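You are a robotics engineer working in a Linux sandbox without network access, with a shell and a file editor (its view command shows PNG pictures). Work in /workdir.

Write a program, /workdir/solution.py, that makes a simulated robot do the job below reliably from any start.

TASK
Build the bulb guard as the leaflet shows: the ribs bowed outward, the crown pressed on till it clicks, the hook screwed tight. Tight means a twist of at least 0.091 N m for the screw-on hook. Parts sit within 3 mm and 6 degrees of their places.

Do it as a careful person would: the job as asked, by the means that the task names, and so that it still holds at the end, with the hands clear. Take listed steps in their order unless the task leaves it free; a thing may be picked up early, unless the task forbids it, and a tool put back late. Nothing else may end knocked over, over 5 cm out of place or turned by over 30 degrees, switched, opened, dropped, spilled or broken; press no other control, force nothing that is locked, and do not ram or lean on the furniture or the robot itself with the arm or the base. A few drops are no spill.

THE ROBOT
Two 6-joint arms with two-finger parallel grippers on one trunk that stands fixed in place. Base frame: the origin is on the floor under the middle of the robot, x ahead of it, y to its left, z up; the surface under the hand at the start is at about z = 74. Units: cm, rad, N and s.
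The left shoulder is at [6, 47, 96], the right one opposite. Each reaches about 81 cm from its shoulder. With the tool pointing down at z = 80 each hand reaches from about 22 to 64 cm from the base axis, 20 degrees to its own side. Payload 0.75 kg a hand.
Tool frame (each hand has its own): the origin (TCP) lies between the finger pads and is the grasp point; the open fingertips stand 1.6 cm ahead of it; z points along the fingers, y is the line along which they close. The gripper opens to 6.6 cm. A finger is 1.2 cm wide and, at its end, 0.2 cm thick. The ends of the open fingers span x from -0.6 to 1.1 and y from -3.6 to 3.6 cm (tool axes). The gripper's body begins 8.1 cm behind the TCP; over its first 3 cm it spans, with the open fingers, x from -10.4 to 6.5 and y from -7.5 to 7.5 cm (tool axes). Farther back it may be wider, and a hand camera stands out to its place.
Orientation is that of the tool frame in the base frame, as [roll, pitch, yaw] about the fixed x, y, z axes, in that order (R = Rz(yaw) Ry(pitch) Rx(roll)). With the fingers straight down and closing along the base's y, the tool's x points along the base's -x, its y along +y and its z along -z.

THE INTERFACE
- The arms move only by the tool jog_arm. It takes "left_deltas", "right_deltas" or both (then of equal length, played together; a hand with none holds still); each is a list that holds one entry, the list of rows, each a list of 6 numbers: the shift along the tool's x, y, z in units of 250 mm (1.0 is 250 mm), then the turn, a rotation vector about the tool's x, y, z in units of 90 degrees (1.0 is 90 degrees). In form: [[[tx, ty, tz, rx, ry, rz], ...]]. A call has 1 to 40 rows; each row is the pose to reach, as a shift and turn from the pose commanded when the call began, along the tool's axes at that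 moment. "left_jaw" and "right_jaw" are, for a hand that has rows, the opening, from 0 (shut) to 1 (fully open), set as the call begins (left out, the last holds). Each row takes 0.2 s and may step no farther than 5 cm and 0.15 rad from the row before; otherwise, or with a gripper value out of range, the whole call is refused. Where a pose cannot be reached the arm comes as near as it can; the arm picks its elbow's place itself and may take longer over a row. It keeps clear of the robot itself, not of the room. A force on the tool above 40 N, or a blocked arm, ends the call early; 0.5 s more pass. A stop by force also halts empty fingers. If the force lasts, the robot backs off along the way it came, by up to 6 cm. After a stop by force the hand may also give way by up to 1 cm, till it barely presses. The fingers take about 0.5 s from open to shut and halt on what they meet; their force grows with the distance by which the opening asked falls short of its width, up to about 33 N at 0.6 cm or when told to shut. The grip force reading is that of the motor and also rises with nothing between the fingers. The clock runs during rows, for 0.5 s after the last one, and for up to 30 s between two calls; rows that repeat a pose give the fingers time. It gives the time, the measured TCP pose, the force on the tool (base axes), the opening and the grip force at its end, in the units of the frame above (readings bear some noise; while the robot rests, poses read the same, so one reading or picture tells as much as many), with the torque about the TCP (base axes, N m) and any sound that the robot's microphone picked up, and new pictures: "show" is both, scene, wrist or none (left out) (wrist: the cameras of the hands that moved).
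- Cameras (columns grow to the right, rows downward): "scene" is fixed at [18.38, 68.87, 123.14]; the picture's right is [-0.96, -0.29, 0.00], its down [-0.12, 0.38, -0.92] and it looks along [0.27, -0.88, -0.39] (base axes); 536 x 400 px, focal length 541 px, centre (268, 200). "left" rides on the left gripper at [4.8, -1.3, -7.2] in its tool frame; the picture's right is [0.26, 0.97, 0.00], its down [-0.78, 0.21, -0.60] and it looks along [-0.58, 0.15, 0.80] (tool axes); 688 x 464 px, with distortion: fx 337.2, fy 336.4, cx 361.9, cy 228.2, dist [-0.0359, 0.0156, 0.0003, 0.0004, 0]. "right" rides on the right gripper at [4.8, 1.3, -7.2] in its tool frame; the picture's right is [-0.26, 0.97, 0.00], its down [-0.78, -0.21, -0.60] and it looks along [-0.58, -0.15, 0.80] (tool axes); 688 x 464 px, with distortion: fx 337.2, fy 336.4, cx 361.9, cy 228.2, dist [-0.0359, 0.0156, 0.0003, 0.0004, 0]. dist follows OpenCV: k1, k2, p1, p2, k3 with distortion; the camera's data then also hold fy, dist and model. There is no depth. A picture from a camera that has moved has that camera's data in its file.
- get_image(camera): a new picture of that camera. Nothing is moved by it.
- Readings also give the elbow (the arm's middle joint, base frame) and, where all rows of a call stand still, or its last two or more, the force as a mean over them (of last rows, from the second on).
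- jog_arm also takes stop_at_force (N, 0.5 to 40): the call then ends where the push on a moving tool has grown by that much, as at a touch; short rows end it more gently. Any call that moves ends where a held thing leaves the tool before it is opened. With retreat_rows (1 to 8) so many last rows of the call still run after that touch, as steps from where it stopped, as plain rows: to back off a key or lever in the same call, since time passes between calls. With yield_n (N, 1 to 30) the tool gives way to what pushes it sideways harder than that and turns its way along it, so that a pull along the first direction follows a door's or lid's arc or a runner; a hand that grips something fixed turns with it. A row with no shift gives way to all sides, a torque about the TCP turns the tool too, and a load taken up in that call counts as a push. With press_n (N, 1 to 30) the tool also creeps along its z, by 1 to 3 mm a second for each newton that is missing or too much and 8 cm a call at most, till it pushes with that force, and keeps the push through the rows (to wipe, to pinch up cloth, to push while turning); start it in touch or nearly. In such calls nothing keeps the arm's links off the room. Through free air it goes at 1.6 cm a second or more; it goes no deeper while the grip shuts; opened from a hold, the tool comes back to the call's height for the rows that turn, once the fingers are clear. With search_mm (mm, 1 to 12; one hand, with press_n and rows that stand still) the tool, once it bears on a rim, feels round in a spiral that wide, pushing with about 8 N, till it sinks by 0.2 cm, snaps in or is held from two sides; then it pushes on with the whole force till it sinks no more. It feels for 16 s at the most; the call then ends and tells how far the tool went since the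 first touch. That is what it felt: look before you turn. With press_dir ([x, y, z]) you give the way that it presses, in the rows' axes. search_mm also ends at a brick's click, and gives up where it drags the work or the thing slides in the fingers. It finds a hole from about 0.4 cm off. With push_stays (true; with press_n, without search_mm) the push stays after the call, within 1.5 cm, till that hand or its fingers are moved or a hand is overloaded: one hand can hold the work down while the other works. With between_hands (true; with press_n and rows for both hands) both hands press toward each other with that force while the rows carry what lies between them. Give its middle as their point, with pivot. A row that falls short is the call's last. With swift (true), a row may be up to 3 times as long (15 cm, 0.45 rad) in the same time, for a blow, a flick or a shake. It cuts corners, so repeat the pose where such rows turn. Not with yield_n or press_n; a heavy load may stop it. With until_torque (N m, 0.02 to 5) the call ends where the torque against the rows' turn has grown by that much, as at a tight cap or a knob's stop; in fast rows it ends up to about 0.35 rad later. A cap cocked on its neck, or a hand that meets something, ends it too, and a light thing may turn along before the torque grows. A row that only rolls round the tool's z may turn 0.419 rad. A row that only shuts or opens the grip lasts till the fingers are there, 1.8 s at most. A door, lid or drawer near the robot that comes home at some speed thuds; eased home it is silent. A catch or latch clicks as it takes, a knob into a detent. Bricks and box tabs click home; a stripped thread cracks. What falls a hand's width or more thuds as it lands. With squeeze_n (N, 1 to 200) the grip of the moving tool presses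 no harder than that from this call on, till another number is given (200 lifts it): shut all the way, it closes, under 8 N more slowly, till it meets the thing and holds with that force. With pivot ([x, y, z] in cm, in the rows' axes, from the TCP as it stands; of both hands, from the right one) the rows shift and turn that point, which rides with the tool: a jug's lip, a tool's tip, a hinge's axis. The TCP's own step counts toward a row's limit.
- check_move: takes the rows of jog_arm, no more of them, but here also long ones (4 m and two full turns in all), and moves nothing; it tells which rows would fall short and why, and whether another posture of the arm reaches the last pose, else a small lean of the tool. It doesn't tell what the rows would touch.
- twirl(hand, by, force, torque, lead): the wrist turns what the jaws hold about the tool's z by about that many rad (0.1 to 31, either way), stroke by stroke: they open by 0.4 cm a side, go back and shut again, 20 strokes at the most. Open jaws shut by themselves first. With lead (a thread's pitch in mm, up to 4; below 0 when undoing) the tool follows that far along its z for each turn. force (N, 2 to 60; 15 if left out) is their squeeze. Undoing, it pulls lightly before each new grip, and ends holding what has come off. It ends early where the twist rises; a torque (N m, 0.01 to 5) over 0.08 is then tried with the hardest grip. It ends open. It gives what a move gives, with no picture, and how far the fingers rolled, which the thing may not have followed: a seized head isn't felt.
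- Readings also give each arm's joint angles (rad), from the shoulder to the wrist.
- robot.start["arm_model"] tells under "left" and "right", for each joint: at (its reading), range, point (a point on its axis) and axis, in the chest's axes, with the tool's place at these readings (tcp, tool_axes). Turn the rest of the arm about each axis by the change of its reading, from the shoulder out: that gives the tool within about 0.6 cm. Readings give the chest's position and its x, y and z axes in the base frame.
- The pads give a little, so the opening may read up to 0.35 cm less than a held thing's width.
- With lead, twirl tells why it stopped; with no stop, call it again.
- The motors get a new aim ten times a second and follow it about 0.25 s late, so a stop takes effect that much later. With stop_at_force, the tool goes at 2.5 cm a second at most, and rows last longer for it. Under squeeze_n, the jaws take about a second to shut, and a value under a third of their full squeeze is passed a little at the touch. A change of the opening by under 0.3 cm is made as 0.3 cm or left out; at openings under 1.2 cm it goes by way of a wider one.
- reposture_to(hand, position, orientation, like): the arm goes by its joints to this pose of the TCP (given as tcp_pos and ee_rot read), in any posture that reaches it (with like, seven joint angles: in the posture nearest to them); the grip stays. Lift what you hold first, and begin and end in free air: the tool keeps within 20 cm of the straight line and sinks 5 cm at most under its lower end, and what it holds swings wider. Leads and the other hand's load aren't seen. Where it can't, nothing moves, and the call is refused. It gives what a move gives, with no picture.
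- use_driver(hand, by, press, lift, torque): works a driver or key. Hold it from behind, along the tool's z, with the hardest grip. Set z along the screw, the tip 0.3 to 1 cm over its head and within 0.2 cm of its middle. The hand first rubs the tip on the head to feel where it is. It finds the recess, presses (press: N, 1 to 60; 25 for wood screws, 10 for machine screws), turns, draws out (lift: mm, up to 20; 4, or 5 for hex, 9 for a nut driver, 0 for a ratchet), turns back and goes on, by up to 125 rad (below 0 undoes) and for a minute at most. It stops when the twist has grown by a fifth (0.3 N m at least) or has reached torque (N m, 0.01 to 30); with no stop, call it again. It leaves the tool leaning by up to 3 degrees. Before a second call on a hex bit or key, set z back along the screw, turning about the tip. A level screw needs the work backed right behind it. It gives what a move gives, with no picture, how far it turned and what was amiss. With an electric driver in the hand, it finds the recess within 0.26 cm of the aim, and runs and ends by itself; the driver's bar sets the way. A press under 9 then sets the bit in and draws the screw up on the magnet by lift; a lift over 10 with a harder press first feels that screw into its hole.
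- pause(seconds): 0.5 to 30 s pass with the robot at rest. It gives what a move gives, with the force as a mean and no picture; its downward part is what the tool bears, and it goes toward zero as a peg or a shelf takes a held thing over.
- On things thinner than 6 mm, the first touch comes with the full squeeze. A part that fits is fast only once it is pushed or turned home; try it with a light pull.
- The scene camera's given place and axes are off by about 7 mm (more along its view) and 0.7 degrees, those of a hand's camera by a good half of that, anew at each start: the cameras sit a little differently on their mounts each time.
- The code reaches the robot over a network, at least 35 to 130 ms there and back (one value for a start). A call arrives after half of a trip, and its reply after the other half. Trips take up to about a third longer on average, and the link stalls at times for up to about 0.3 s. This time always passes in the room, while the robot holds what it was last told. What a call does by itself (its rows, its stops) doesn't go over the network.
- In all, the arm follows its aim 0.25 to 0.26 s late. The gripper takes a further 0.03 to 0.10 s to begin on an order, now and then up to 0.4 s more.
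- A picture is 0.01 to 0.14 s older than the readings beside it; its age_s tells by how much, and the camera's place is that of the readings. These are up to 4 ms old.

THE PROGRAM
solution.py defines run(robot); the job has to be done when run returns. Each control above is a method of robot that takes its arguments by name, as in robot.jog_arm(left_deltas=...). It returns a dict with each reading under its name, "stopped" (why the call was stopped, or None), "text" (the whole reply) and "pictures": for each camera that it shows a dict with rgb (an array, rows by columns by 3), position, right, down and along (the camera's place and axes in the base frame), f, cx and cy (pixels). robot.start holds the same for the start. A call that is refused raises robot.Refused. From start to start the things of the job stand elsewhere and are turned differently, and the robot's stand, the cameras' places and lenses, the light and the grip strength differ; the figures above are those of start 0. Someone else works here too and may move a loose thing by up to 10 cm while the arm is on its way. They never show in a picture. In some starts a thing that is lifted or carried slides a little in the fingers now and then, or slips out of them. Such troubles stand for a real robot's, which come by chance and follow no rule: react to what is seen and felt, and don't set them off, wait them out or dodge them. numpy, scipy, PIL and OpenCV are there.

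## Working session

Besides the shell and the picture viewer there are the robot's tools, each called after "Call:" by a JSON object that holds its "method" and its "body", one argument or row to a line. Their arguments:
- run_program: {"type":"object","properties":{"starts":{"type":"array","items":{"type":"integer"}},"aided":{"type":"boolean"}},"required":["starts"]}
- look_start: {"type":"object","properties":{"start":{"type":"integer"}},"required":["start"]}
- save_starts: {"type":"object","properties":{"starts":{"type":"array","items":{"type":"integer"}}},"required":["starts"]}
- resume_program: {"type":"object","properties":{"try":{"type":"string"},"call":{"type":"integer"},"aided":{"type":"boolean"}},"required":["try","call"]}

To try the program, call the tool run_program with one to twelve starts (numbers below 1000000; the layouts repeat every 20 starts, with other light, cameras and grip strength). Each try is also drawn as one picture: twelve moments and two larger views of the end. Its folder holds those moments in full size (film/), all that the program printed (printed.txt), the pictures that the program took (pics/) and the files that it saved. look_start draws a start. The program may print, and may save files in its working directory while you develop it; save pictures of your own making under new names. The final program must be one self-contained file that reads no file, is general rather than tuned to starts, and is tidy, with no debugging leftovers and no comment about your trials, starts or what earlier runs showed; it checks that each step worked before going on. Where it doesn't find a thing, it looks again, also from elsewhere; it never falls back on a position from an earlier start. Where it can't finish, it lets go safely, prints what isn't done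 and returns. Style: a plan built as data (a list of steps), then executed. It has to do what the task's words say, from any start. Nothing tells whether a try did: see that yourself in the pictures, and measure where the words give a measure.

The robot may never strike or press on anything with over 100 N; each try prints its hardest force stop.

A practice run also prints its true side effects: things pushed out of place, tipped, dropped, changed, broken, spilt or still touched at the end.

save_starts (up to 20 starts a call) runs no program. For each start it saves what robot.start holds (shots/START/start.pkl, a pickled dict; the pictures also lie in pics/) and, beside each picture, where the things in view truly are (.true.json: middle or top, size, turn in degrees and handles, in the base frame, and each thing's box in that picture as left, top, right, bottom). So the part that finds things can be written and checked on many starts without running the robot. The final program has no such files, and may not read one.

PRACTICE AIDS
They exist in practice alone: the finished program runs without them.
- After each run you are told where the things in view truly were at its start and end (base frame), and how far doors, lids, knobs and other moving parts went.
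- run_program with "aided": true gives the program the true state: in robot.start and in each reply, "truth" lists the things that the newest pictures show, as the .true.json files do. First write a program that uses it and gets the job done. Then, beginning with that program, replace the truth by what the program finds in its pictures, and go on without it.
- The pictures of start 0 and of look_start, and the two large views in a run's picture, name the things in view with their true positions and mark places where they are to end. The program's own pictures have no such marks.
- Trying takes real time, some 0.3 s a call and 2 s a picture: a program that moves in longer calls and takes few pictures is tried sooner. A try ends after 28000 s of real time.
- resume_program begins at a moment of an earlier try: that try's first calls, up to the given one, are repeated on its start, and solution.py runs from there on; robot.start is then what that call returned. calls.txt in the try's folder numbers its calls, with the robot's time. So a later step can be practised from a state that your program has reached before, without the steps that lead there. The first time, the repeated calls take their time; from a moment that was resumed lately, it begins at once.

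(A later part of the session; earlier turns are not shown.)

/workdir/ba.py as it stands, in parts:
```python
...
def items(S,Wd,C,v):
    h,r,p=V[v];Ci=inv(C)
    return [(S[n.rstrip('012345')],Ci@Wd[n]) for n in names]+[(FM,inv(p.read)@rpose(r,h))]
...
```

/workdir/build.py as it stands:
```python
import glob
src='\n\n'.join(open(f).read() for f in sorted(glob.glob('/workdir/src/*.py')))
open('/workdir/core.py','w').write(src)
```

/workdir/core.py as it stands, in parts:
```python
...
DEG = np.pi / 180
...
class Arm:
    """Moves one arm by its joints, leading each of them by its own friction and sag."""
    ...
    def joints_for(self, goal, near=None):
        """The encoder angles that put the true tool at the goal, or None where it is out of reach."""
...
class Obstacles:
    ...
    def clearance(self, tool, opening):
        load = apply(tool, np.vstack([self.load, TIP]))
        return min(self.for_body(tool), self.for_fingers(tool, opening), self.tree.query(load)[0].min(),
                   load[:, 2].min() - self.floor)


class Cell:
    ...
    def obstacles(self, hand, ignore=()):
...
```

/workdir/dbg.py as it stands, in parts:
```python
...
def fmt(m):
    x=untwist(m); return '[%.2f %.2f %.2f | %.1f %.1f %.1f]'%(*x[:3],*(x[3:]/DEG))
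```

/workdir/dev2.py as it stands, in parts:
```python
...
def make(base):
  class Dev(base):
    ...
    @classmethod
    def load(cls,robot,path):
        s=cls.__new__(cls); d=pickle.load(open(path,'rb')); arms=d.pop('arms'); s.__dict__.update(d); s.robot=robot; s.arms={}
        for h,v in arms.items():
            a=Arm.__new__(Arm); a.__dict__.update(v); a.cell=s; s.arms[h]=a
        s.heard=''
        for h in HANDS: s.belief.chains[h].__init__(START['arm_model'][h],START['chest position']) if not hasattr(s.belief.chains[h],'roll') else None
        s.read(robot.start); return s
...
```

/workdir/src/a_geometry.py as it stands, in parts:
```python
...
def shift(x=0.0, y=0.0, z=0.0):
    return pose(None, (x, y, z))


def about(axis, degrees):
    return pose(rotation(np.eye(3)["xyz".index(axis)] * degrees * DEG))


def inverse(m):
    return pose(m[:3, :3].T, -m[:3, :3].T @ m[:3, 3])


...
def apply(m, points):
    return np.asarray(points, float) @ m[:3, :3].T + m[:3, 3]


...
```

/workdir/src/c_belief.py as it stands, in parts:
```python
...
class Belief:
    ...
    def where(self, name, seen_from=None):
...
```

```bash
cd /workdir; cat src/g_job.py src/h_plan.py; cat my/full.py; cat dbg.py; cat zoom.py; cat mont.py
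```

```text
# ---------------------------------------------------------------- the job

# Heights over the collar's underside, and over the crown's.
BUSH_SEAT, RIB_SEAT, HOOP_SEAT, CROWN_SEAT, RIB_TOP = 0.4, 0.25, 7.02, 13.05, 14.05
BOSS_TOP, STUD_TOP = 2.53, 3.33
NUT_GRIP = 1.98  # the TCP's height over the hook's underside
SLOT_AZIMUTHS = (30, 90, 150)
PITCH = 0.14
TIGHT = 0.21  # N m as read at the wrist, where some of it is friction


class Builder(Handler):
    def survey(self):
        """Finds the jig board, and with it how each arm's readings differ from the truth."""
        belief = self.belief
        for hand, arm in self.arms.items():
            arm.reposture(arm.joints_for(upright((30, 24 * SIDE[hand], 109))))
        for hand, arm in self.arms.items():
            arm.follow([arm.joints_for(upright((37, 22 * SIDE[hand], 107), 0, -20))], pace=3, opening=FULL_OPENING)
            picture = self.picture(hand)
            belief.fit([picture], without=belief.things(), rough=[([hand], 30)])
            if hand == "left":
                belief.put("board", None, np.eye(4), spread())
                stances = [shift(z=76) @ about("z", yaw) for yaw in range(-15, 16, 3)]
                place = belief.scan(picture, "board", stances, np.arange(30, 62.0), np.arange(-25, 26.0))[0][1]
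                belief.put("board", None, place, spread(4, 1, 0, 5))
                belief.put("holders", "board", np.eye(4), spread())
                for name, (x, y) in zip(RIBS, HOLDERS):
                    belief.put(name, "board", shift(x, y) @ about("y", 3.2), spread(0.03, 0.02, 1, 1))
            if agreement(belief.fit([picture], rough=[(belief.things(), 50)])) < 0.7:
                raise Trouble("the jig board was not found")
        for hand, y in (("left", 12), ("right", -12), ("left", 22), ("right", -22), ("left", 2), ("right", -2)):
            self.view(hand, apply(belief.where("board"), (0, y, 0)), 34)
            self.look(hand)
            for name in LOOSE:
                if name not in belief.things():
                    self.spot(name)
            self.rest(hand)
            if hand == "right" and all(name in belief.things() for name in LOOSE):
                return
        raise Trouble("parts are missing")

    def on_collar(self, local):
        return lambda: self.belief.where("collar") @ local

    def in_the_way(self, site):
        return [name for name, distance in KEEP_AWAY.items() if self.belief.parent[name] == "board"
                and np.linalg.norm(self.belief.where(name, "board")[:2, 3] - site[:2, 3]) < distance]

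    def set_collar(self):
        """Stands the collar where both hands reach their slots from straight above."""
        board = self.belief.where("board")

        def worth(site):
            spare = [arm.spare(board @ site @ about("z", SIDE[hand] * azimuth) @ shift(SLOT_RADIUS, 0, 3.2) @ RIB_GRIP)
                     for hand, arm in self.arms.items() for azimuth in SLOT_AZIMUTHS]
            spare.append(self.arms["right"].spare(board @ site @ upright((0, 0, 19.4))) + 0.3)
            return min(*spare, 2.5) - 0.6 * len(self.in_the_way(site)) - 0.02 * np.linalg.norm(site[:2, 3])

        self.site = max((shift(x, y) for x in np.arange(-11.4, 0.1) for y in np.arange(-15, 15.1, 0.25)), key=worth)
        for name in self.in_the_way(self.site):
            self.park(name)
        self.put_down("collar", self.take("collar", turned(board @ self.site @ about("z", 30), 60))[1])

    def set_bush(self):
        belief = self.belief
        hand, goal = self.fetch("bush", turned(belief.where("collar") @ shift(z=BUSH_SEAT), 30))
        seat = inverse(belief.where("collar")) @ goal
        self.bring("bush", self.on_collar(seat), (3.0, 1.9))
        self.restlessness["collar"] = spread(0.05, yaw=0.5)
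        if not self.sink("bush", self.on_collar(seat), COLLAR_TOP - BUSH_SEAT, range(10)):
            raise Trouble("the bush did not go into the collar")
        if not self.let_go("bush", "collar", seat, spread(0.03, 0.03, 0.3), 5.4, 3.0):
            raise Trouble("the bush is not in the collar")
        self.restlessness.pop("collar")

    def set_rib(self, name, azimuth):
        """Stands a rib in the slot that faces this way."""
        belief = self.belief
        turn = 60 * round((azimuth - heading(belief.where("collar"))) / 60)
        seat = about("z", turn) @ shift(SLOT_RADIUS, 0, RIB_SEAT)
        over_wood = belief.where("board") @ shift(2.2, 0, 3.0) @ shift(*HOLDERS[RIBS.index(name)])
        hand, _ = self.take(name, [belief.where("collar") @ seat])
        arm = self.arms[hand]
        for attempts in np.split(np.arange(24), 4):
            self.travel(hand, over_wood @ belief.where(hand, name))
            belief.loosen(name, SLIDING / 3)
            self.look(hand)
            self.bring(name, self.on_collar(seat), (3.0, 2.1))
            self.restlessness["collar"] = spread(0.05, yaw=0.5)
            if self.sink(name, self.on_collar(seat), COLLAR_TOP - RIB_SEAT, attempts):
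                break
            arm.move(shift(z=1.8) @ arm.tool, pace=0.7)
        else:
            raise Trouble(f"{name} did not go into its slot")
        if not self.let_go(name, "collar", seat @ about("y", 2.7), spread(0.03, 0.03, 1.5, 1.5), 1.9, 3.5):
            raise Trouble(f"{name} is not in its slot")
        self.restlessness[name] = spread(tip=0.4)
        self.restlessness.pop("collar")

    def set_hoop(self):
        belief = self.belief
        hand, goal = self.fetch("hoop", turned(belief.where("collar") @ shift(z=RIB_TOP - 0.8) @ about("z", 30), 60))
        local = inverse(belief.where("collar")) @ goal
        x, y = (local @ belief.where(hand, "hoop"))[:2, 3]
        seat = about("z", heading(local) - wrapped(np.arctan2(y, x) / DEG - 30, 60))
        self.bring("hoop", self.on_collar(seat), (RIB_TOP + 1.5, 12.0, 10.6, 9.7))
        for name in RIBS:
            belief.put(name, "collar", self.seat_of(name) @ about("y", 0.7), spread(0.03, 0.03, 1.5, 1.5))
        if not self.let_go("hoop", "collar", seat @ shift(z=HOOP_SEAT), spread(0.1, 0.15, 1.5), 1.0, 5.5):
            raise Trouble("the hoop does not rest on the ribs' nubs")

    def seat_of(self, rib):
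        return about("z", 60 * round(heading(self.belief.where(rib, "collar")) / 60)) @ shift(SLOT_RADIUS, 0, RIB_SEAT)

    def watch(self, hand, height):
        """Turns a free hand's camera on the guard at this height."""
        self.view(hand, apply(self.belief.where("collar"), (0, 0, height)), 24, steeps=(30, 40, 50, 60))

    def set_crown(self):
        belief = self.belief
        hand, goal = self.fetch("crown", turned(belief.where("collar") @ shift(z=CROWN_SEAT), 30))
        arm, seat = self.arms[hand], inverse(belief.where("collar")) @ goal
        place = self.on_collar(seat)
        self.bring("crown", place, (2.5,))
        self.watch(OTHER[hand], RIB_TOP - 3)
        self.bring("crown", place, (2.4, 1.6), [OTHER[hand]])
        self.restlessness["collar"], self.heard = spread(0.05, yaw=0.5), ""
        for height in (0.8, 0.4, 0.0):
            arm.nudge(self.origin("crown"), apply(place(), (0, 0, height)), pace=0.2, free=False)
        for force in (5, 10, 18, 26):
            if "snap" not in self.heard:
                arm.press(force)
        if "snap" not in self.heard:
            raise Trouble("the crown did not click")
        if not self.let_go("crown", "collar", seat, spread(0.05, 0.05, 0.3), 4.0, 3.0):
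            raise Trouble("the crown is not on the ribs")
        self.restlessness.pop("collar")

    def start_hook(self):
        """Sets the hook on the stud, turns it till the thread bites, and tries it with a light pull."""
        belief = self.belief
        hand, goal = self.fetch("hook", turned(belief.where("crown") @ shift(z=STUD_TOP - 1.5), 30), most_lean=0)
        arm = self.arms[hand]
        q = arm.joints_for(shift(z=2.5) @ goal @ belief.where(hand, "hook"))
        seat = inverse(belief.where("collar")) @ goal @ shift(z=1.5) @ about("z", (q @ arm.chain.roll + 2.6) / DEG)
        place = self.on_collar(seat)
        self.bring("hook", place, (1.0,))
        self.watch(OTHER[hand], CROWN_SEAT)
        self.bring("hook", place, (0.9, 0.4), [OTHER[hand]])
        self.restlessness["collar"] = spread(0.08, yaw=1)
        arm.settle(self.origin("hook"), apply(place(), (0, 0, 0.3)), 0.08, tries=5)
        arm.nudge(self.origin("hook"), apply(place(), (0, 0, -0.3)), pace=0.2, free=False)
        arm.press(4, roll=5.2)
        self.look(hand, OTHER[hand])
        standing, hanging, low = belief.where("collar", "board"), belief.where("collar", hand), arm.tool[:3, 3]
        arm.settle((0, 0, 0), low + [0, 0, 0.7], 0.25)
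        self.pictures = [self.picture(camera) for camera in HANDS]
        raised = belief.where(hand, "board") @ hanging
        bitten = self.which("collar", "board", [standing, raised], spread(0.15, 0.08, 0.7, 1)) == 1
        arm.settle((0, 0, 0), low - [0, 0, 0.05], 0.15)
        belief.put("collar", "board", flat(standing), spread(0.2, 0.02, 0.5, 2))
        self.look(hand, OTHER[hand])
        if not bitten:
            raise Trouble("the hook's thread did not bite")

    def steady(self, hand):
        """Pinches the crown's rim from the side, between two ribs."""
        arm, room = self.arms[hand], self.obstacles(hand, ["crown"])
        self.rest(hand)

        def worth(grip):
            tools = [self.belief.where("collar") @ grip @ shift(z=back) for back in (0, -5)]
            angles = [arm.joints_for(tool) for tool in tools]
            if any(q is None for q in angles):
                return -np.inf
            return (min(*map(arm.room, angles), 2) + min(*map(room.for_body, tools), 3)
                    + 2 * min(room.for_fingers(tools[0], 2.8), 1) - 0.3 * abs(angles[0][3]))

        grip = max((about("z", gap) @ shift(3.6, 0, CROWN_SEAT + 0.62) @ about("z", askew) @ about("x", side)
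                    @ pinch((0, 0, 0), 0, -90)
                    for gap in range(30, 360, 60) for askew in (0, 12, -12, 24, -24) for side in (90, -90)), key=worth)
        place = self.on_collar(grip)
        self.travel(hand, place() @ shift(z=-5), 2.8)
        for back in (2, 0):
            self.look(hand)
            arm.move(place() @ shift(z=-back), pace=1.0)
        self.look(hand)
        arm.settle(TIP, apply(place(), TIP), 0.12)
        arm.grip(0.0, rows=5)
        if not 0.9 < arm.opening < 1.4:
            raise Trouble(f"the {hand} hand did not get the crown's rim")

    def is_tight(self, arm):
        """Turns on slowly; says whether the twist rose as it does where the hook is home."""
        for _ in range(9):
            aim = arm.aim + 0.08 * arm.chain.roll
            if arm.send([(arm.aim + aim) / 2] + [aim] * 6)[arm.hand + "_wrist_torque"][2] > TIGHT:
                return True
        return False

    def tighten_hook(self):
        """Runs the hook down by half turns while the other hand steadies the crown."""
        belief, hand = self.belief, self.holder("hook")
        arm, height = self.arms[hand], belief.where("hook", "crown")[2, 3]
        self.steady(OTHER[hand])
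        upright_at = apply(belief.where("crown"), (0, 0, BOSS_TOP + NUT_GRIP))
        self.restlessness["collar"] = spread(0.1, 0.05, 0.7, 1)
        self.restlessness.pop("hook")
        for _ in range(18):
            if arm.angles @ arm.chain.roll > 1.0:
                arm.grip(5.0)
                belief.put("hook", "crown", shift(z=height) @ about("z", heading(belief.where(hand, "crown"))),
                           spread(0.02, 0.1, 0.3, 8))
                arm.roll(-np.pi, 0.4)
                self.look(hand)
                arm.settle((0, 0, 0), (upright_at + apply(belief.where("crown"), (0, 0, BOSS_TOP + NUT_GRIP))) / 2, 0.15)
                arm.grip(0.0, rows=4)
                height = max(height - PITCH / 2, BOSS_TOP)
            if not 2.15 < arm.opening < 2.65:
                raise Trouble("the fingers have lost the hook's nut")
            if arm.roll(2.2 - arm.angles @ arm.chain.roll, 0.1, until_torque=0.1)["stopped"] and self.is_tight(arm):
                break
        else:
            raise Trouble("the hook did not come tight")
        belief.put("hook", "crown", shift(z=BOSS_TOP) @ about("z", heading(belief.where(hand, "crown"))),
                   spread(0.02, 0.2, 0.3, 8))

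    def withdraw(self):
        """Opens the hands and takes them clear, the upper one first."""
        for arm in sorted(self.arms.values(), key=lambda arm: -arm.tool[2, 3]):
            arm.grip(arm.opening + 2.0)
            arm.move(arm.tool @ shift(z=-5.5), pace=1.0)
            self.rest(arm.hand)
# ---------------------------------------------------------------- the plan

PLAN = [
    ("find the jig board and the parts", Builder.survey),
    ("stand the collar within reach of both hands", Builder.set_collar),
    ("seat the bush in the collar", Builder.set_bush),
    *[(f"stand {name} in its slot, bowed outward", Builder.set_rib, name, azimuth)
      for name, azimuth in zip(RIBS, SLOT_AZIMUTHS + tuple(-azimuth for azimuth in SLOT_AZIMUTHS))],
    ("lower the hoop over the ribs", Builder.set_hoop),
    ("press the crown on till it clicks", Builder.set_crown),
    ("start the hook on the crown's stud", Builder.start_hook),
    ("screw the hook tight", Builder.tighten_hook),
    ("take the hands clear", Builder.withdraw),
]
TRIES = 4


def carry_out(builder, text, action, *arguments):
    """Does one step of the plan, recovering and trying again where it goes wrong."""
    for attempt in range(TRIES):
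        try:
            if attempt:
                builder.recover()
            action(builder, *arguments)
            return True
        except (Trouble, builder.robot.Refused) as trouble:
            print(f"{text}: {trouble}")
    return False
import sys,time; sys.path.insert(0,'/workdir')
from dev2 import *
RESUME=None
def run(robot):
    w=make(Builder)(robot) if not RESUME else make(Builder).load(robot,'/workdir/runs/%s/mark_%d.pkl'%RESUME)
    for k,step in enumerate(PLAN):
        if RESUME and k<=RESUME[1]: continue
        ok=carry_out(w,*step); w.mark(str(k))
        if not ok: print('FAILED',step[0]); return
from core import *
COL={WOOD:(255,0,255),BLOCK:(0,255,255),ORANGE:(0,255,0),GREY:(255,0,0),BLACK:(0,255,255),FINGER:(255,255,0),HOLE:(0,255,255),INK:(0,0,255)}
def overlay(b,pic,z=1,crop=None,without=()):
    im=cv2.resize((255*np.clip(pic.rgb/255.,0,1)**0.8).astype(np.uint8),None,fx=z,fy=z,interpolation=cv2.INTER_CUBIC)
    for n,o in b.outlines(pic,without).items():
        for p,c in zip(o['pixel'],o['paint']): cv2.circle(im,tuple(np.round(((p+0.5)*z-0.5)*8).astype(int).tolist()),5 if z<2 else 8,COL[c],-1,cv2.LINE_AA,3)
    if crop: x,y,w,h=crop; im=im[int(y*z):int((y+h)*z),int(x*z):int((x+w)*z)]
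    return im[...,::-1].copy()
def sup(s): return {k:(round(float(a),2),n) for k,(a,n) in s.items()}
def fmt(m):
    x=untwist(m); return '[%.2f %.2f %.2f | %.1f %.1f %.1f]'%(*x[:3],*(x[3:]/DEG))
import sys
from dev2 import *
from mont import mont
# zoom.py name zoom half files...
name,z,half=sys.argv[1],float(sys.argv[2]),int(sys.argv[3]);out=[]
for f in sys.argv[4:]:
    w=replay(f);b=w.post;p=w.pictures[-1]
    x,y=p.pixels(b.where(name,p.camera)[:3,3]).astype(int); cr=(int(np.clip(x-half,0,688-2*half)),int(np.clip(y-half*.7,0,464-2*half)),2*half,2*half)
    out.append(overlay(b,p,z,cr))
mont(out,'my/a.png',max(1,int(1700//(2*half*z))),1)
import sys,cv2,numpy as np
def mont(files,out,cols=2,scale=1.0):
    ims=[cv2.imread(f) if isinstance(f,str) else f for f in files]
    H=max(i.shape[0] for i in ims);W=max(i.shape[1] for i in ims)
    o=[]
    for f,i in zip(files,ims):
        i=cv2.copyMakeBorder(i,0,H-i.shape[0],0,W-i.shape[1],cv2.BORDER_CONSTANT)
        if scale!=1: i=cv2.resize(i,None,fx=scale,fy=scale,interpolation=cv2.INTER_AREA if scale<1 else cv2.INTER_CUBIC)
        if isinstance(f,str): cv2.putText(i,f.split('/')[-1],(5,15),0,0.5,(0,255,255),1)
        o.append(i)
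    while len(o)%cols: o.append(o[0]*0)
    cv2.imwrite(out,np.vstack([np.hstack(o[i:i+cols]) for i in range(0,len(o),cols)]))
if __name__=='__main__':
    mont(sys.argv[4:],sys.argv[1],int(sys.argv[2]),float(sys.argv[3]))
```

```bash
cd /workdir; sed -i 's/def load(cls,robot,path)/def resume(cls,robot,path)/' dev2.py; sed -i 's/make(Builder).load(/make(Builder).resume(/' my/full.py; cp my/full.py solution.py; python3 build.py; cat solution.py; df -h /workdir | tail -1; du -sh runs
```

```text
import sys,time; sys.path.insert(0,'/workdir')
from dev2 import *
RESUME=None
def run(robot):
    w=make(Builder)(robot) if not RESUME else make(Builder).resume(robot,'/workdir/runs/%s/mark_%d.pkl'%RESUME)
    for k,step in enumerate(PLAN):
        if RESUME and k<=RESUME[1]: continue
        ok=carry_out(w,*step); w.mark(str(k))
        if not ok: print('FAILED',step[0]); return
/dev/vda        252G  2.7G   79G   4% /
1.2G	runs
```

Call:
{"method": "run_program", "body": {
  "starts": [2]
}}

```text
start 2: the program ran to its end; ended at 716 s after 419 calls; force stops 0; side effects: guard hook is still touched; picture: runs/041_start2/film.png
truly, at the start (base frame, cm): guard collar middle [43.1, -0.6, 76.9], turned -92.0 degrees; holder bush middle [36.0, 12.6, 77.3], turned -92.0 degrees; curved guard rib middle [39.4, 20.0, 82.9], turned -2.0 degrees; curved guard rib middle [39.6, 26.2, 82.9], turned -2.0 degrees; curved guard rib middle [39.8, 32.4, 82.9], turned -2.0 degrees; curved guard rib middle [37.2, -21.0, 82.9], turned -2.0 degrees; curved guard rib middle [37.0, -27.2, 82.9], turned -2.0 degrees; curved guard rib middle [36.9, -33.4, 82.9], turned -2.0 degrees; guard hoop middle [51.1, 18.1, 76.8], turned -92.0 degrees; guard crown middle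 [51.1, -17.9, 77.7], turned -92.0 degrees; screw-on hook middle [35.7, -13.0, 78.9], turned -92.0 degrees; bulb guard jig board middle [43.1, -0.6, 75.6], turned -92.0 degrees; bulb guard leaflet middle [73.3, 5.2, 87.3], turned -93.0 degrees
truly, at the end (base frame, cm): guard collar middle [33.3, 0.8, 76.9], turned -36.0 degrees; holder bush middle [33.3, 0.7, 77.7], turned -36.0 degrees; curved guard rib middle [37.3, 2.6, 83.2], turned 24.0 degrees; curved guard rib middle [33.7, 5.2, 83.2], turned 84.0 degrees; curved guard rib middle [29.8, 3.3, 83.2], turned 147.0 degrees; curved guard rib middle [36.8, -1.8, 83.2], turned -36.0 degrees; curved guard rib middle [32.8, -3.5, 83.2], turned -96.0 degrees; curved guard rib middle [29.4, -1.0, 83.2], turned -155.0 degrees; guard hoop middle [33.4, 0.8, 83.8], turned -159.0 degrees; guard crown middle [33.3, 0.8, 90.8], turned -155.0 degrees; screw-on hook middle [33.4, 0.8, 96.2], turned -152.0 degrees; bulb guard jig board middle [43.1, -0.6, 75.6], turned -92.0 degrees; bulb guard leaflet middle [73.3, 5.2, 87.3], turned -93.0 degrees
M0@13 M1@34 M2@64 M3@97 M4@178 M5@212 M6@264 look 281 ('right',) rib3:59/27
M7@300 M8@335 M9@359 press the crown on till it clicks: the left camera cannot see [34.  0. 87.]
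   call 387 jog_arm None {'heard': 'snap'}
look 391 ('right',) rib1:0/12 rib2:20/20 rib3:0/16 rib5:0/12 rib6:50/30
M10@392 look 406 ('right',) rib1:0/16 rib2:38/26 rib4:51/39
start the hook on the crown's stud: the left camera cannot see [34.  0. 89.]
look 410 ('right',) rib2:42/26 rib4:43/44
start the hook on the crown's stud: the left camera cannot see [34.  0. 89.]
look 414 ('right',) rib2:50/28 rib4:48/42
start the hook on the crown's stud: the left camera cannot see [34.  0. 89.]
look 418 ('right',) rib2:48/27 rib4:48/40
start the hook on the crown's stud: the left camera cannot see [34.  0. 89.]
M11@419 FAILED start the hook on the crown's stud
```

```bash
cd /workdir; cat > t10.py <<'E'
from dev2 import *
class R:
    start=None
def off(path):
    D=make(Builder); s=D.__new__(D); d=pickle.load(open(path,'rb')); arms=d.pop('arms'); s.__dict__.update(d); s.arms={}
    for h,v in arms.items():
        a=Arm.__new__(Arm); a.__dict__.update(v); a.cell=s; s.arms[h]=a
    return s
if __name__=='__main__':
  s=off('runs/041_start2/mark_11.pkl'); hand='left'
  arm, room = s.arms[hand], s.obstacles(hand)
  target=apply(s.belief.where("collar"), (0, 0, 13))
  aim = s.mounts[hand] @ about("x", 17)
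  outward = np.arctan2(*(target - arm.chain.points[0])[1::-1]) / DEG
  print(outward, fmt(s.arms['right'].tool))
  for steep in (10,20,30,40,50,60):
    for side in (0,30,-30,60,-60):
      for flip in (180,0):
        camera = shift(*target) @ about("z", outward + side - 90) @ about("x", -90 - steep) @ shift(z=-24)
        goal = camera @ about("z", flip) @ inverse(aim)
        q=arm.joints_for(goal)
        print(steep,side,flip,goal[:3,3],goal[:3,2],'%.1f'%room.clearance(goal,6.6),q)
E
python3 t10.py
```

```text
-59.26888490825856 [33.72 0.27 95.35 | -174.3 -43.8 0.8]
10 0 180 [26.07 13.13 93.93] [ 0.45 -0.75 -0.5 ] 5.1 None
10 0 0 [25.76 13.85 89.54] [ 0.5  -0.85  0.17] 0.0 None
10 30 180 [20.7   7.58 93.93] [ 0.76 -0.42 -0.5 ] 7.3 [ 1.57  0.12  2.23 -1.49  0.92  1.92]
10 30 0 [20.07  8.05 89.54] [ 0.86 -0.48  0.17] 0.0 [ 1.66  0.68  2.27 -2.    1.71 -0.45]
10 -30 180 [33.49 15.25 93.93] [ 0.01 -0.87 -0.5 ] 8.2 [ 0.47  0.12  2.24  1.5   0.92 -2.46]
10 -30 0 [33.58 16.02 89.54] [ 0.01 -0.99  0.17] 0.0 [ 0.38  0.68  2.26  2.    1.71 -0.08]
10 60 180 [18.82  0.1  93.93] [ 0.87  0.01 -0.5 ] 6.1 [ 1.65  0.56  1.51 -1.06  1.46  1.79]
10 60 0 [18.04  0.19 89.54] [0.99 0.01 0.17] 0.0 [ 1.72  0.94  1.48 -1.55  1.86 -1.  ]
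10 -60 180 [40.98 13.37 93.93] [-0.42 -0.76 -0.5 ] 9.2 [ 0.39  0.56  1.52  1.07  1.46 -2.33]
10 -60 0 [41.44 14.   89.54] [-0.48 -0.86  0.17] 0.0 [0.33 0.95 1.47 1.56 1.86 0.47]
20 0 180 [26.62 12.21 96.45] [ 0.39 -0.66 -0.64] 5.8 None
20 0 0 [25.92 13.57 92.26] [ 0.51 -0.86 -0.01] 0.0 None
20 30 180 [21.64  7.06 96.45] [ 0.67 -0.37 -0.64] 4.8 [ 1.49  0.05  2.11 -1.13  0.84  1.49]
20 30 0 [20.36  7.89 92.26] [ 0.87 -0.49 -0.01] 0.0 [ 1.66  0.45  2.32 -1.95  1.47 -0.61]
20 -30 180 [33.5  14.17 96.45] [ 0.01 -0.77 -0.64] 4.7 [ 0.56  0.04  2.11  1.13  0.83 -2.02]
20 -30 0 [33.58 15.7  92.26] [ 0.01 -1.   -0.01] 5.2 [0.38 0.46 2.31 1.95 1.47 0.08]
20 60 180 [19.9   0.11 96.45] [ 0.77  0.01 -0.64] 2.7 [ 1.59  0.48  1.46 -0.9   1.42  1.62]
20 60 0 [18.37  0.19 92.26] [ 1.    0.01 -0.01] 1.8 [ 1.72  0.79  1.53 -1.45  1.74 -1.08]
20 -60 180 [40.45 12.43 96.45] [-0.37 -0.67 -0.64] 5.7 [ 0.46  0.47  1.47  0.9   1.42 -2.15]
20 -60 0 [41.28 13.71 92.26] [-0.49 -0.87 -0.01] 5.3 [0.33 0.8  1.52 1.45 1.74 0.56]
30 0 180 [27.38 10.92 98.74] [ 0.33 -0.56 -0.76] 2.1 [ 1.03 -0.14  2.14 -0.01  0.48 -0.26]
30 0 0 [26.33 12.89 94.87] [ 0.5  -0.85 -0.18] 2.8 None
30 30 180 [22.94  6.33 98.74] [ 0.56 -0.31 -0.76] 1.1 [ 1.4   0.04  1.93 -0.74  0.89  1.05]
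30 30 0 [21.05  7.51 94.87] [ 0.86 -0.48 -0.18] 2.1 [ 1.63  0.26  2.31 -1.85  1.23 -0.83]
30 -30 180 [33.52 12.68 98.74] [ 0.01 -0.65 -0.76] 1.1 [ 0.65  0.04  1.94  0.75  0.88 -1.58]
30 -30 0 [33.59 14.91 94.87] [ 0.01 -0.98 -0.18] 8.4 [0.41 0.26 2.3  1.85 1.23 0.31]
30 60 180 [21.39  0.13 98.74] [ 0.65  0.01 -0.76] 0.0 [ 1.51  0.43  1.37 -0.72  1.42  1.42]
30 60 0 [19.16  0.2  94.87] [ 0.98  0.01 -0.18] 3.5 [ 1.7   0.66  1.54 -1.34  1.63 -1.2 ]
30 -60 180 [39.72 11.13 98.74] [-0.31 -0.56 -0.76] 2.0 [ 0.54  0.42  1.38  0.72  1.41 -1.96]
30 -60 0 [40.9  13.02 94.87] [-0.48 -0.86 -0.18] 7.9 [0.35 0.66 1.53 1.34 1.63 0.67]
40 0 180 [ 28.34   9.31 100.73] [ 0.26 -0.43 -0.86] 0.4 [ 1.02 -0.04  1.89 -0.    0.81 -0.26]
40 0 0 [26.96 11.83 97.32] [ 0.48 -0.81 -0.35] 5.4 None
40 30 180 [ 24.57   5.41 100.73] [ 0.44 -0.25 -0.86] 0.0 [ 1.3   0.1   1.72 -0.45  1.04  0.72]
40 30 0 [22.12  6.9  97.32] [ 0.82 -0.46 -0.35] 5.3 [ 1.57  0.11  2.23 -1.65  1.01 -1.13]
40 -30 180 [ 33.55  10.8  100.73] [ 0.01 -0.5  -0.86] 0.0 [ 0.75  0.09  1.73  0.45  1.03 -1.25]
40 -30 0 [33.61 13.67 97.32] [ 0.01 -0.94 -0.35] 6.2 [0.48 0.12 2.22 1.65 1.02 0.61]
40 60 180 [ 23.26   0.15 100.73] [ 0.5   0.01 -0.86] 0.0 [ 1.41  0.42  1.25 -0.53  1.46  1.23]
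40 60 0 [20.4   0.22 97.32] [ 0.94  0.01 -0.35] 6.4 [ 1.65  0.55  1.52 -1.21  1.54 -1.34]
40 -60 180 [ 38.8    9.49 100.73] [-0.25 -0.44 -0.86] 0.0 [ 0.64  0.41  1.26  0.53  1.46 -1.77]
40 -60 0 [40.29 11.94 97.32] [-0.46 -0.82 -0.35] 5.5 [0.39 0.55 1.51 1.21 1.54 0.81]
50 0 180 [ 29.46   7.43 102.37] [ 0.18 -0.3  -0.94] 0.0 [ 1.02  0.11  1.59  0.    1.13 -0.26]
50 0 0 [27.8  10.42 99.51] [ 0.44 -0.74 -0.5 ] 3.1 None
50 30 180 [ 26.48   4.34 102.37] [ 0.3  -0.17 -0.94] 0.0 [ 1.21  0.21  1.47 -0.24  1.26  0.5 ]
50 30 0 [23.55  6.1  99.51] [ 0.75 -0.42 -0.5 ] 3.0 [ 1.48  0.04  2.1  -1.34  0.87 -1.52]
50 -30 180 [ 33.57   8.62 102.37] [ 0.01 -0.35 -0.94] 0.0 [ 0.84  0.2   1.47  0.24  1.25 -1.03]
50 -30 0 [33.63 12.03 99.51] [ 0.01 -0.86 -0.5 ] 3.8 [0.56 0.04 2.1  1.34 0.88 0.99]
50 60 180 [ 25.45   0.18 102.37] [ 0.35  0.01 -0.94] 0.0 [ 1.3   0.46  1.09 -0.34  1.56  1.06]
50 60 0 [22.04  0.24 99.51] [ 0.86  0.01 -0.5 ] 3.3 [ 1.58  0.47  1.46 -1.06  1.47 -1.51]
50 -60 180 [ 37.73   7.58 102.37] [-0.17 -0.3  -0.94] 0.0 [ 0.75  0.45  1.1   0.35  1.55 -1.59]
50 -60 0 [39.49 10.51 99.51] [-0.42 -0.75 -0.5 ] 3.3 [0.46 0.47 1.46 1.06 1.48 0.98]
60 0 180 [ 30.7    5.33 103.61] [ 0.09 -0.15 -0.98] 0.0 [ 1.02  0.31  1.24  0.    1.46 -0.26]
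60 0 0 [ 28.82   8.7  101.38] [ 0.39 -0.66 -0.65] 1.3 [ 1.02 -0.13  2.13  0.02  0.33  2.86]
60 30 180 [ 28.61   3.15 103.61] [ 0.16 -0.09 -0.98] 0.0 [ 1.13  0.37  1.15 -0.1   1.52  0.36]
60 30 0 [ 25.29   5.12 101.38] [ 0.66 -0.37 -0.65] 0.9 [ 1.39  0.04  1.93 -0.96  0.85 -1.96]
60 -30 180 [ 33.6    6.17 103.61] [ 0.   -0.18 -0.98] 0.0 [ 0.92  0.37  1.16  0.11  1.52 -0.89]
60 -30 0 [ 33.66  10.04 101.38] [ 0.01 -0.76 -0.65] 1.7 [0.66 0.04 1.92 0.96 0.86 1.42]
60 60 180 [ 27.89   0.21 103.61] [ 0.18  0.   -0.98] 0.0 [ 1.19  0.55  0.87 -0.17  1.71  0.92]
60 60 0 [ 24.03   0.27 101.38] [ 0.76  0.01 -0.65] 0.2 [ 1.5   0.42  1.38 -0.88  1.44 -1.69]
60 -60 180 [ 36.54   5.46 103.61] [-0.09 -0.16 -0.98] 0.0 [ 0.86  0.54  0.88  0.17  1.7  -1.45]
60 -60 0 [ 38.52   8.77 101.38] [-0.37 -0.66 -0.65] 1.1 [0.55 0.43 1.37 0.89 1.44 1.17]
```

View /workdir/runs/041_start2/film.png

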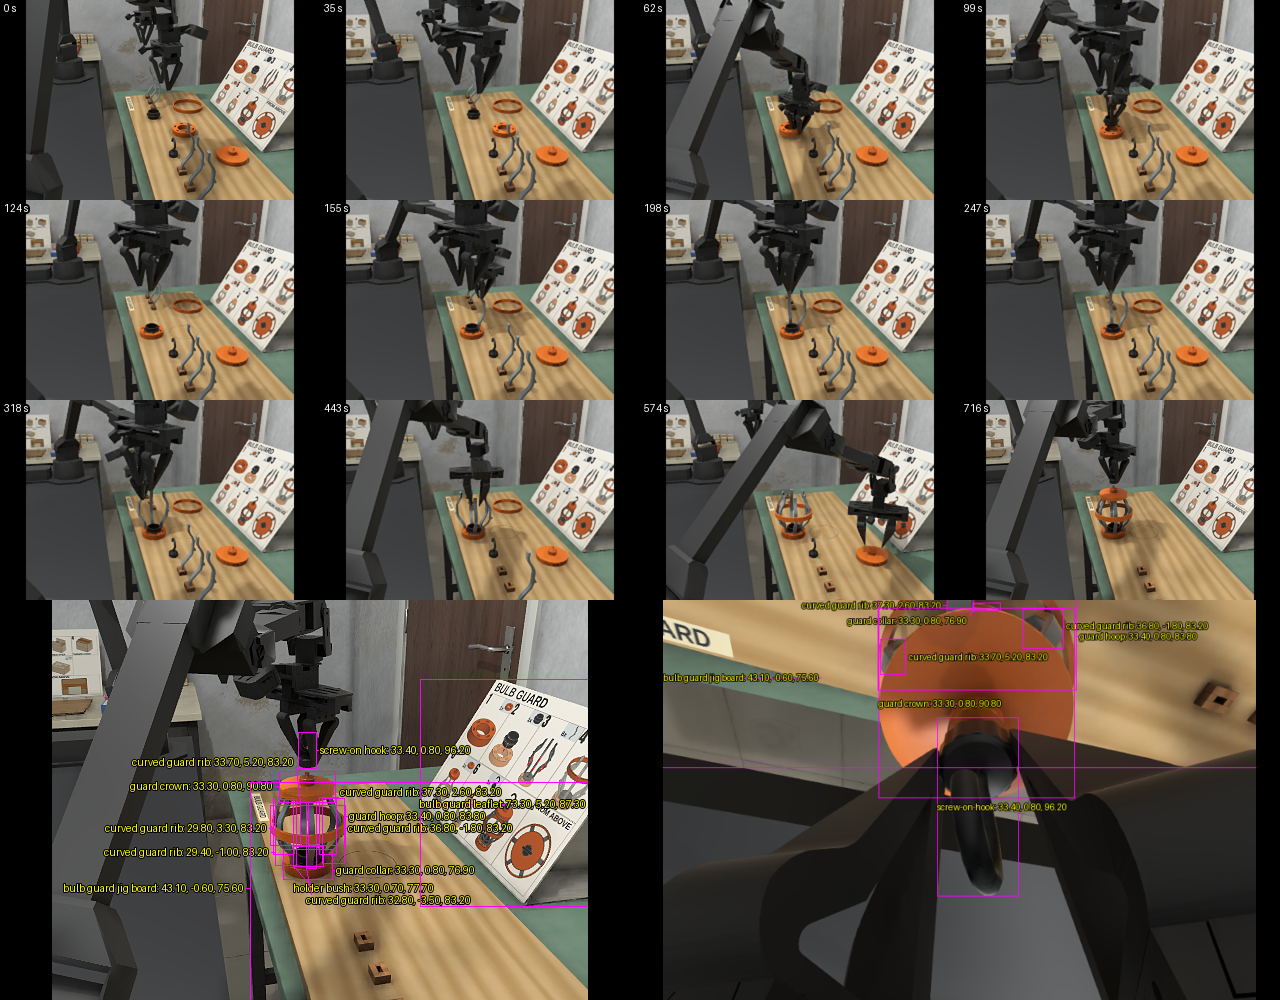

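```bash
cd /workdir; sed -i 's/24, steeps=(30, 40, 50, 60))/25, steeps=(20, 30, 10, 40))/' src/g_job.py; python3 build.py; sed -i "s/^RESUME=.*/RESUME=('041_start2',10)/" solution.py
```

```text
(no output)
```

Call:
{"method": "resume_program", "body": {
  "try": "041_start2",
  "call": 392
}}

```text
start 2: the program ran to its end; ended at 1131 s after 160 calls; force stops 0; side effects: none; picture: runs/042_start2/film.png
truly, at the start (base frame, cm): guard collar middle [43.1, -0.6, 76.9], turned -92.0 degrees; holder bush middle [36.0, 12.6, 77.3], turned -92.0 degrees; curved guard rib middle [39.4, 20.0, 82.9], turned -2.0 degrees; curved guard rib middle [39.6, 26.2, 82.9], turned -2.0 degrees; curved guard rib middle [39.8, 32.4, 82.9], turned -2.0 degrees; curved guard rib middle [37.2, -21.0, 82.9], turned -2.0 degrees; curved guard rib middle [37.0, -27.2, 82.9], turned -2.0 degrees; curved guard rib middle [36.9, -33.4, 82.9], turned -2.0 degrees; guard hoop middle [51.1, 18.1, 76.8], turned -92.0 degrees; guard crown middle [51.1, -17.9, 77.7], turned -92.0 degrees; screw-on hook middle [35.7, -13.0, 78.9], turned -92.0 degrees; bulb guard jig board middle [43.1, -0.6, 75.6], turned -92.0 degrees; bulb guard leaflet middle [73.3, 5.2, 87.3], turned -93.0 degrees
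truly, at the end (base frame, cm): guard collar middle [33.1, 0.7, 76.9], turned 170.0 degrees; holder bush middle [33.1, 0.8, 77.7], turned 170.0 degrees; curved guard rib middle [30.5, -2.5, 83.3], turned -129.0 degrees; curved guard rib middle [34.6, -3.4, 83.2], turned -72.0 degrees; curved guard rib middle [37.3, -0.3, 83.2], turned -10.0 degrees; curved guard rib middle [28.8, 1.4, 83.2], turned 168.0 degrees; curved guard rib middle [31.5, 4.7, 83.2], turned 110.0 degrees; curved guard rib middle [35.9, 3.9, 83.2], turned 51.0 degrees; guard hoop middle [33.0, 0.6, 83.8], turned 45.0 degrees; guard crown middle [33.1, 0.7, 90.8], turned 51.0 degrees; screw-on hook middle [33.2, 0.7, 94.3], turned 55.0 degrees; bulb guard jig board middle [43.1, -0.6, 75.6], turned -92.0 degrees
look 406 ('right',) rib1:0/16 rib2:33/24 rib4:48/33
look 410 ('right', 'left') rib4:45/33
look 414 ('right', 'left') rib4:55/47
look 420 ('right', 'left') rib1:28/99 rib2:29/63 rib3:7/61 rib6:32/37
look 427 ('right', 'left') rib1:25/88 rib2:45/66 rib3:27/60 rib6:26/39
start the hook on the crown's stud: the hook's thread did not bite
look 433 ('right',) rib1:0/22 rib2:0/29 rib4:24/29 crown:31/126 hoop:46/79 rib3:0/44 rib5:3/36 collar:1/176 bush:0/120
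look 437 ('right', 'left') rib1:14/72 rib2:27/71 rib4:22/59 crown:29/208 hoop:29/207 rib3:32/34 rib5:25/135 rib6:18/38 collar:2/219 bush:2/146
look 443 ('right', 'left') rib1:18/71 rib2:26/73 rib4:47/64 rib5:55/42 rib6:22/40
look 452 ('right', 'left') rib1:17/58 rib2:32/68 rib3:20/70 rib6:38/39
look 460 ('right', 'left') rib1:14/57 rib2:32/66 rib3:24/67 rib5:56/41
M11@461 look 465 ('left',) rib1:21/90 rib2:45/117 rib3:34/32 collar:46/71 bush:43/51 rib5:25/89
look 467 ('left',) board:49/59 rib1:10/100 rib2:35/74 rib3:28/43 collar:45/56 bush:25/61 rib5:18/104
look 469 ('left',) board:25/56 rib1:24/92 rib2:38/68 rib3:49/37 rib4:28/29 rib6:55/117 collar:48/27 hoop:43/154 bush:24/17 rib5:5/143
look 474 ('right',) rib4:38/29 rib6:52/27
look 481 ('right',) rib5:20/49 rib6:18/22
look 488 ('right',) rib5:29/48 rib6:17/23
look 493 ('right',) rib5:23/48 rib6:16/19
look 501 ('right',) rib5:21/47 rib6:11/18
look 506 ('right',) rib5:21/48 rib6:6/17
look 512 ('right',) rib5:20/45 rib6:6/17 hook:39/157
look 519 ('right',) rib5:47/34 rib6:0/16 hook:47/148
look 526 ('right',) rib5:41/34 rib6:6/16 hook:46/158
look 534 ('right',) rib5:50/34 rib6:0/16 hook:50/145
   call 539 jog_arm stopped in row 6 (right hand): the torque grew by the amount asked; c=m {}
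M12@544 M13@552
```

```bash
cd /workdir; ls runs/042_start2/*.jpg | tr '\n' ' '; python3 mont.py my/a.png 2 0.55 runs/042_start2/o0414_l.jpg runs/042_start2/o0420_l.jpg runs/042_start2/o0467_l.jpg runs/042_start2/o0469_l.jpg runs/042_start2/o0506_r.jpg runs/042_start2/o0519_r.jpg
```

```text
runs/042_start2/o0396_r.jpg runs/042_start2/o0398_r.jpg runs/042_start2/o0400_r.jpg runs/042_start2/o0403_r.jpg runs/042_start2/o0406_r.jpg runs/042_start2/o0410_l.jpg runs/042_start2/o0410_r.jpg runs/042_start2/o0414_l.jpg runs/042_start2/o0414_r.jpg runs/042_start2/o0420_l.jpg runs/042_start2/o0420_r.jpg runs/042_start2/o0427_l.jpg runs/042_start2/o0427_r.jpg runs/042_start2/o0433_r.jpg runs/042_start2/o0437_l.jpg runs/042_start2/o0437_r.jpg runs/042_start2/o0443_l.jpg runs/042_start2/o0443_r.jpg runs/042_start2/o0452_l.jpg runs/042_start2/o0452_r.jpg runs/042_start2/o0460_l.jpg runs/042_start2/o0460_r.jpg runs/042_start2/o0465_l.jpg runs/042_start2/o0467_l.jpg runs/042_start2/o0469_l.jpg runs/042_start2/o0474_r.jpg runs/042_start2/o0481_r.jpg runs/042_start2/o0488_r.jpg runs/042_start2/o0493_r.jpg runs/042_start2/o0501_r.jpg runs/042_start2/o0506_r.jpg runs/042_start2/o0512_r.jpg runs/042_start2/o0519_r.jpg runs/042_start2/o0526_r.jpg runs/042_start2/o0534_r.jpg 
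```

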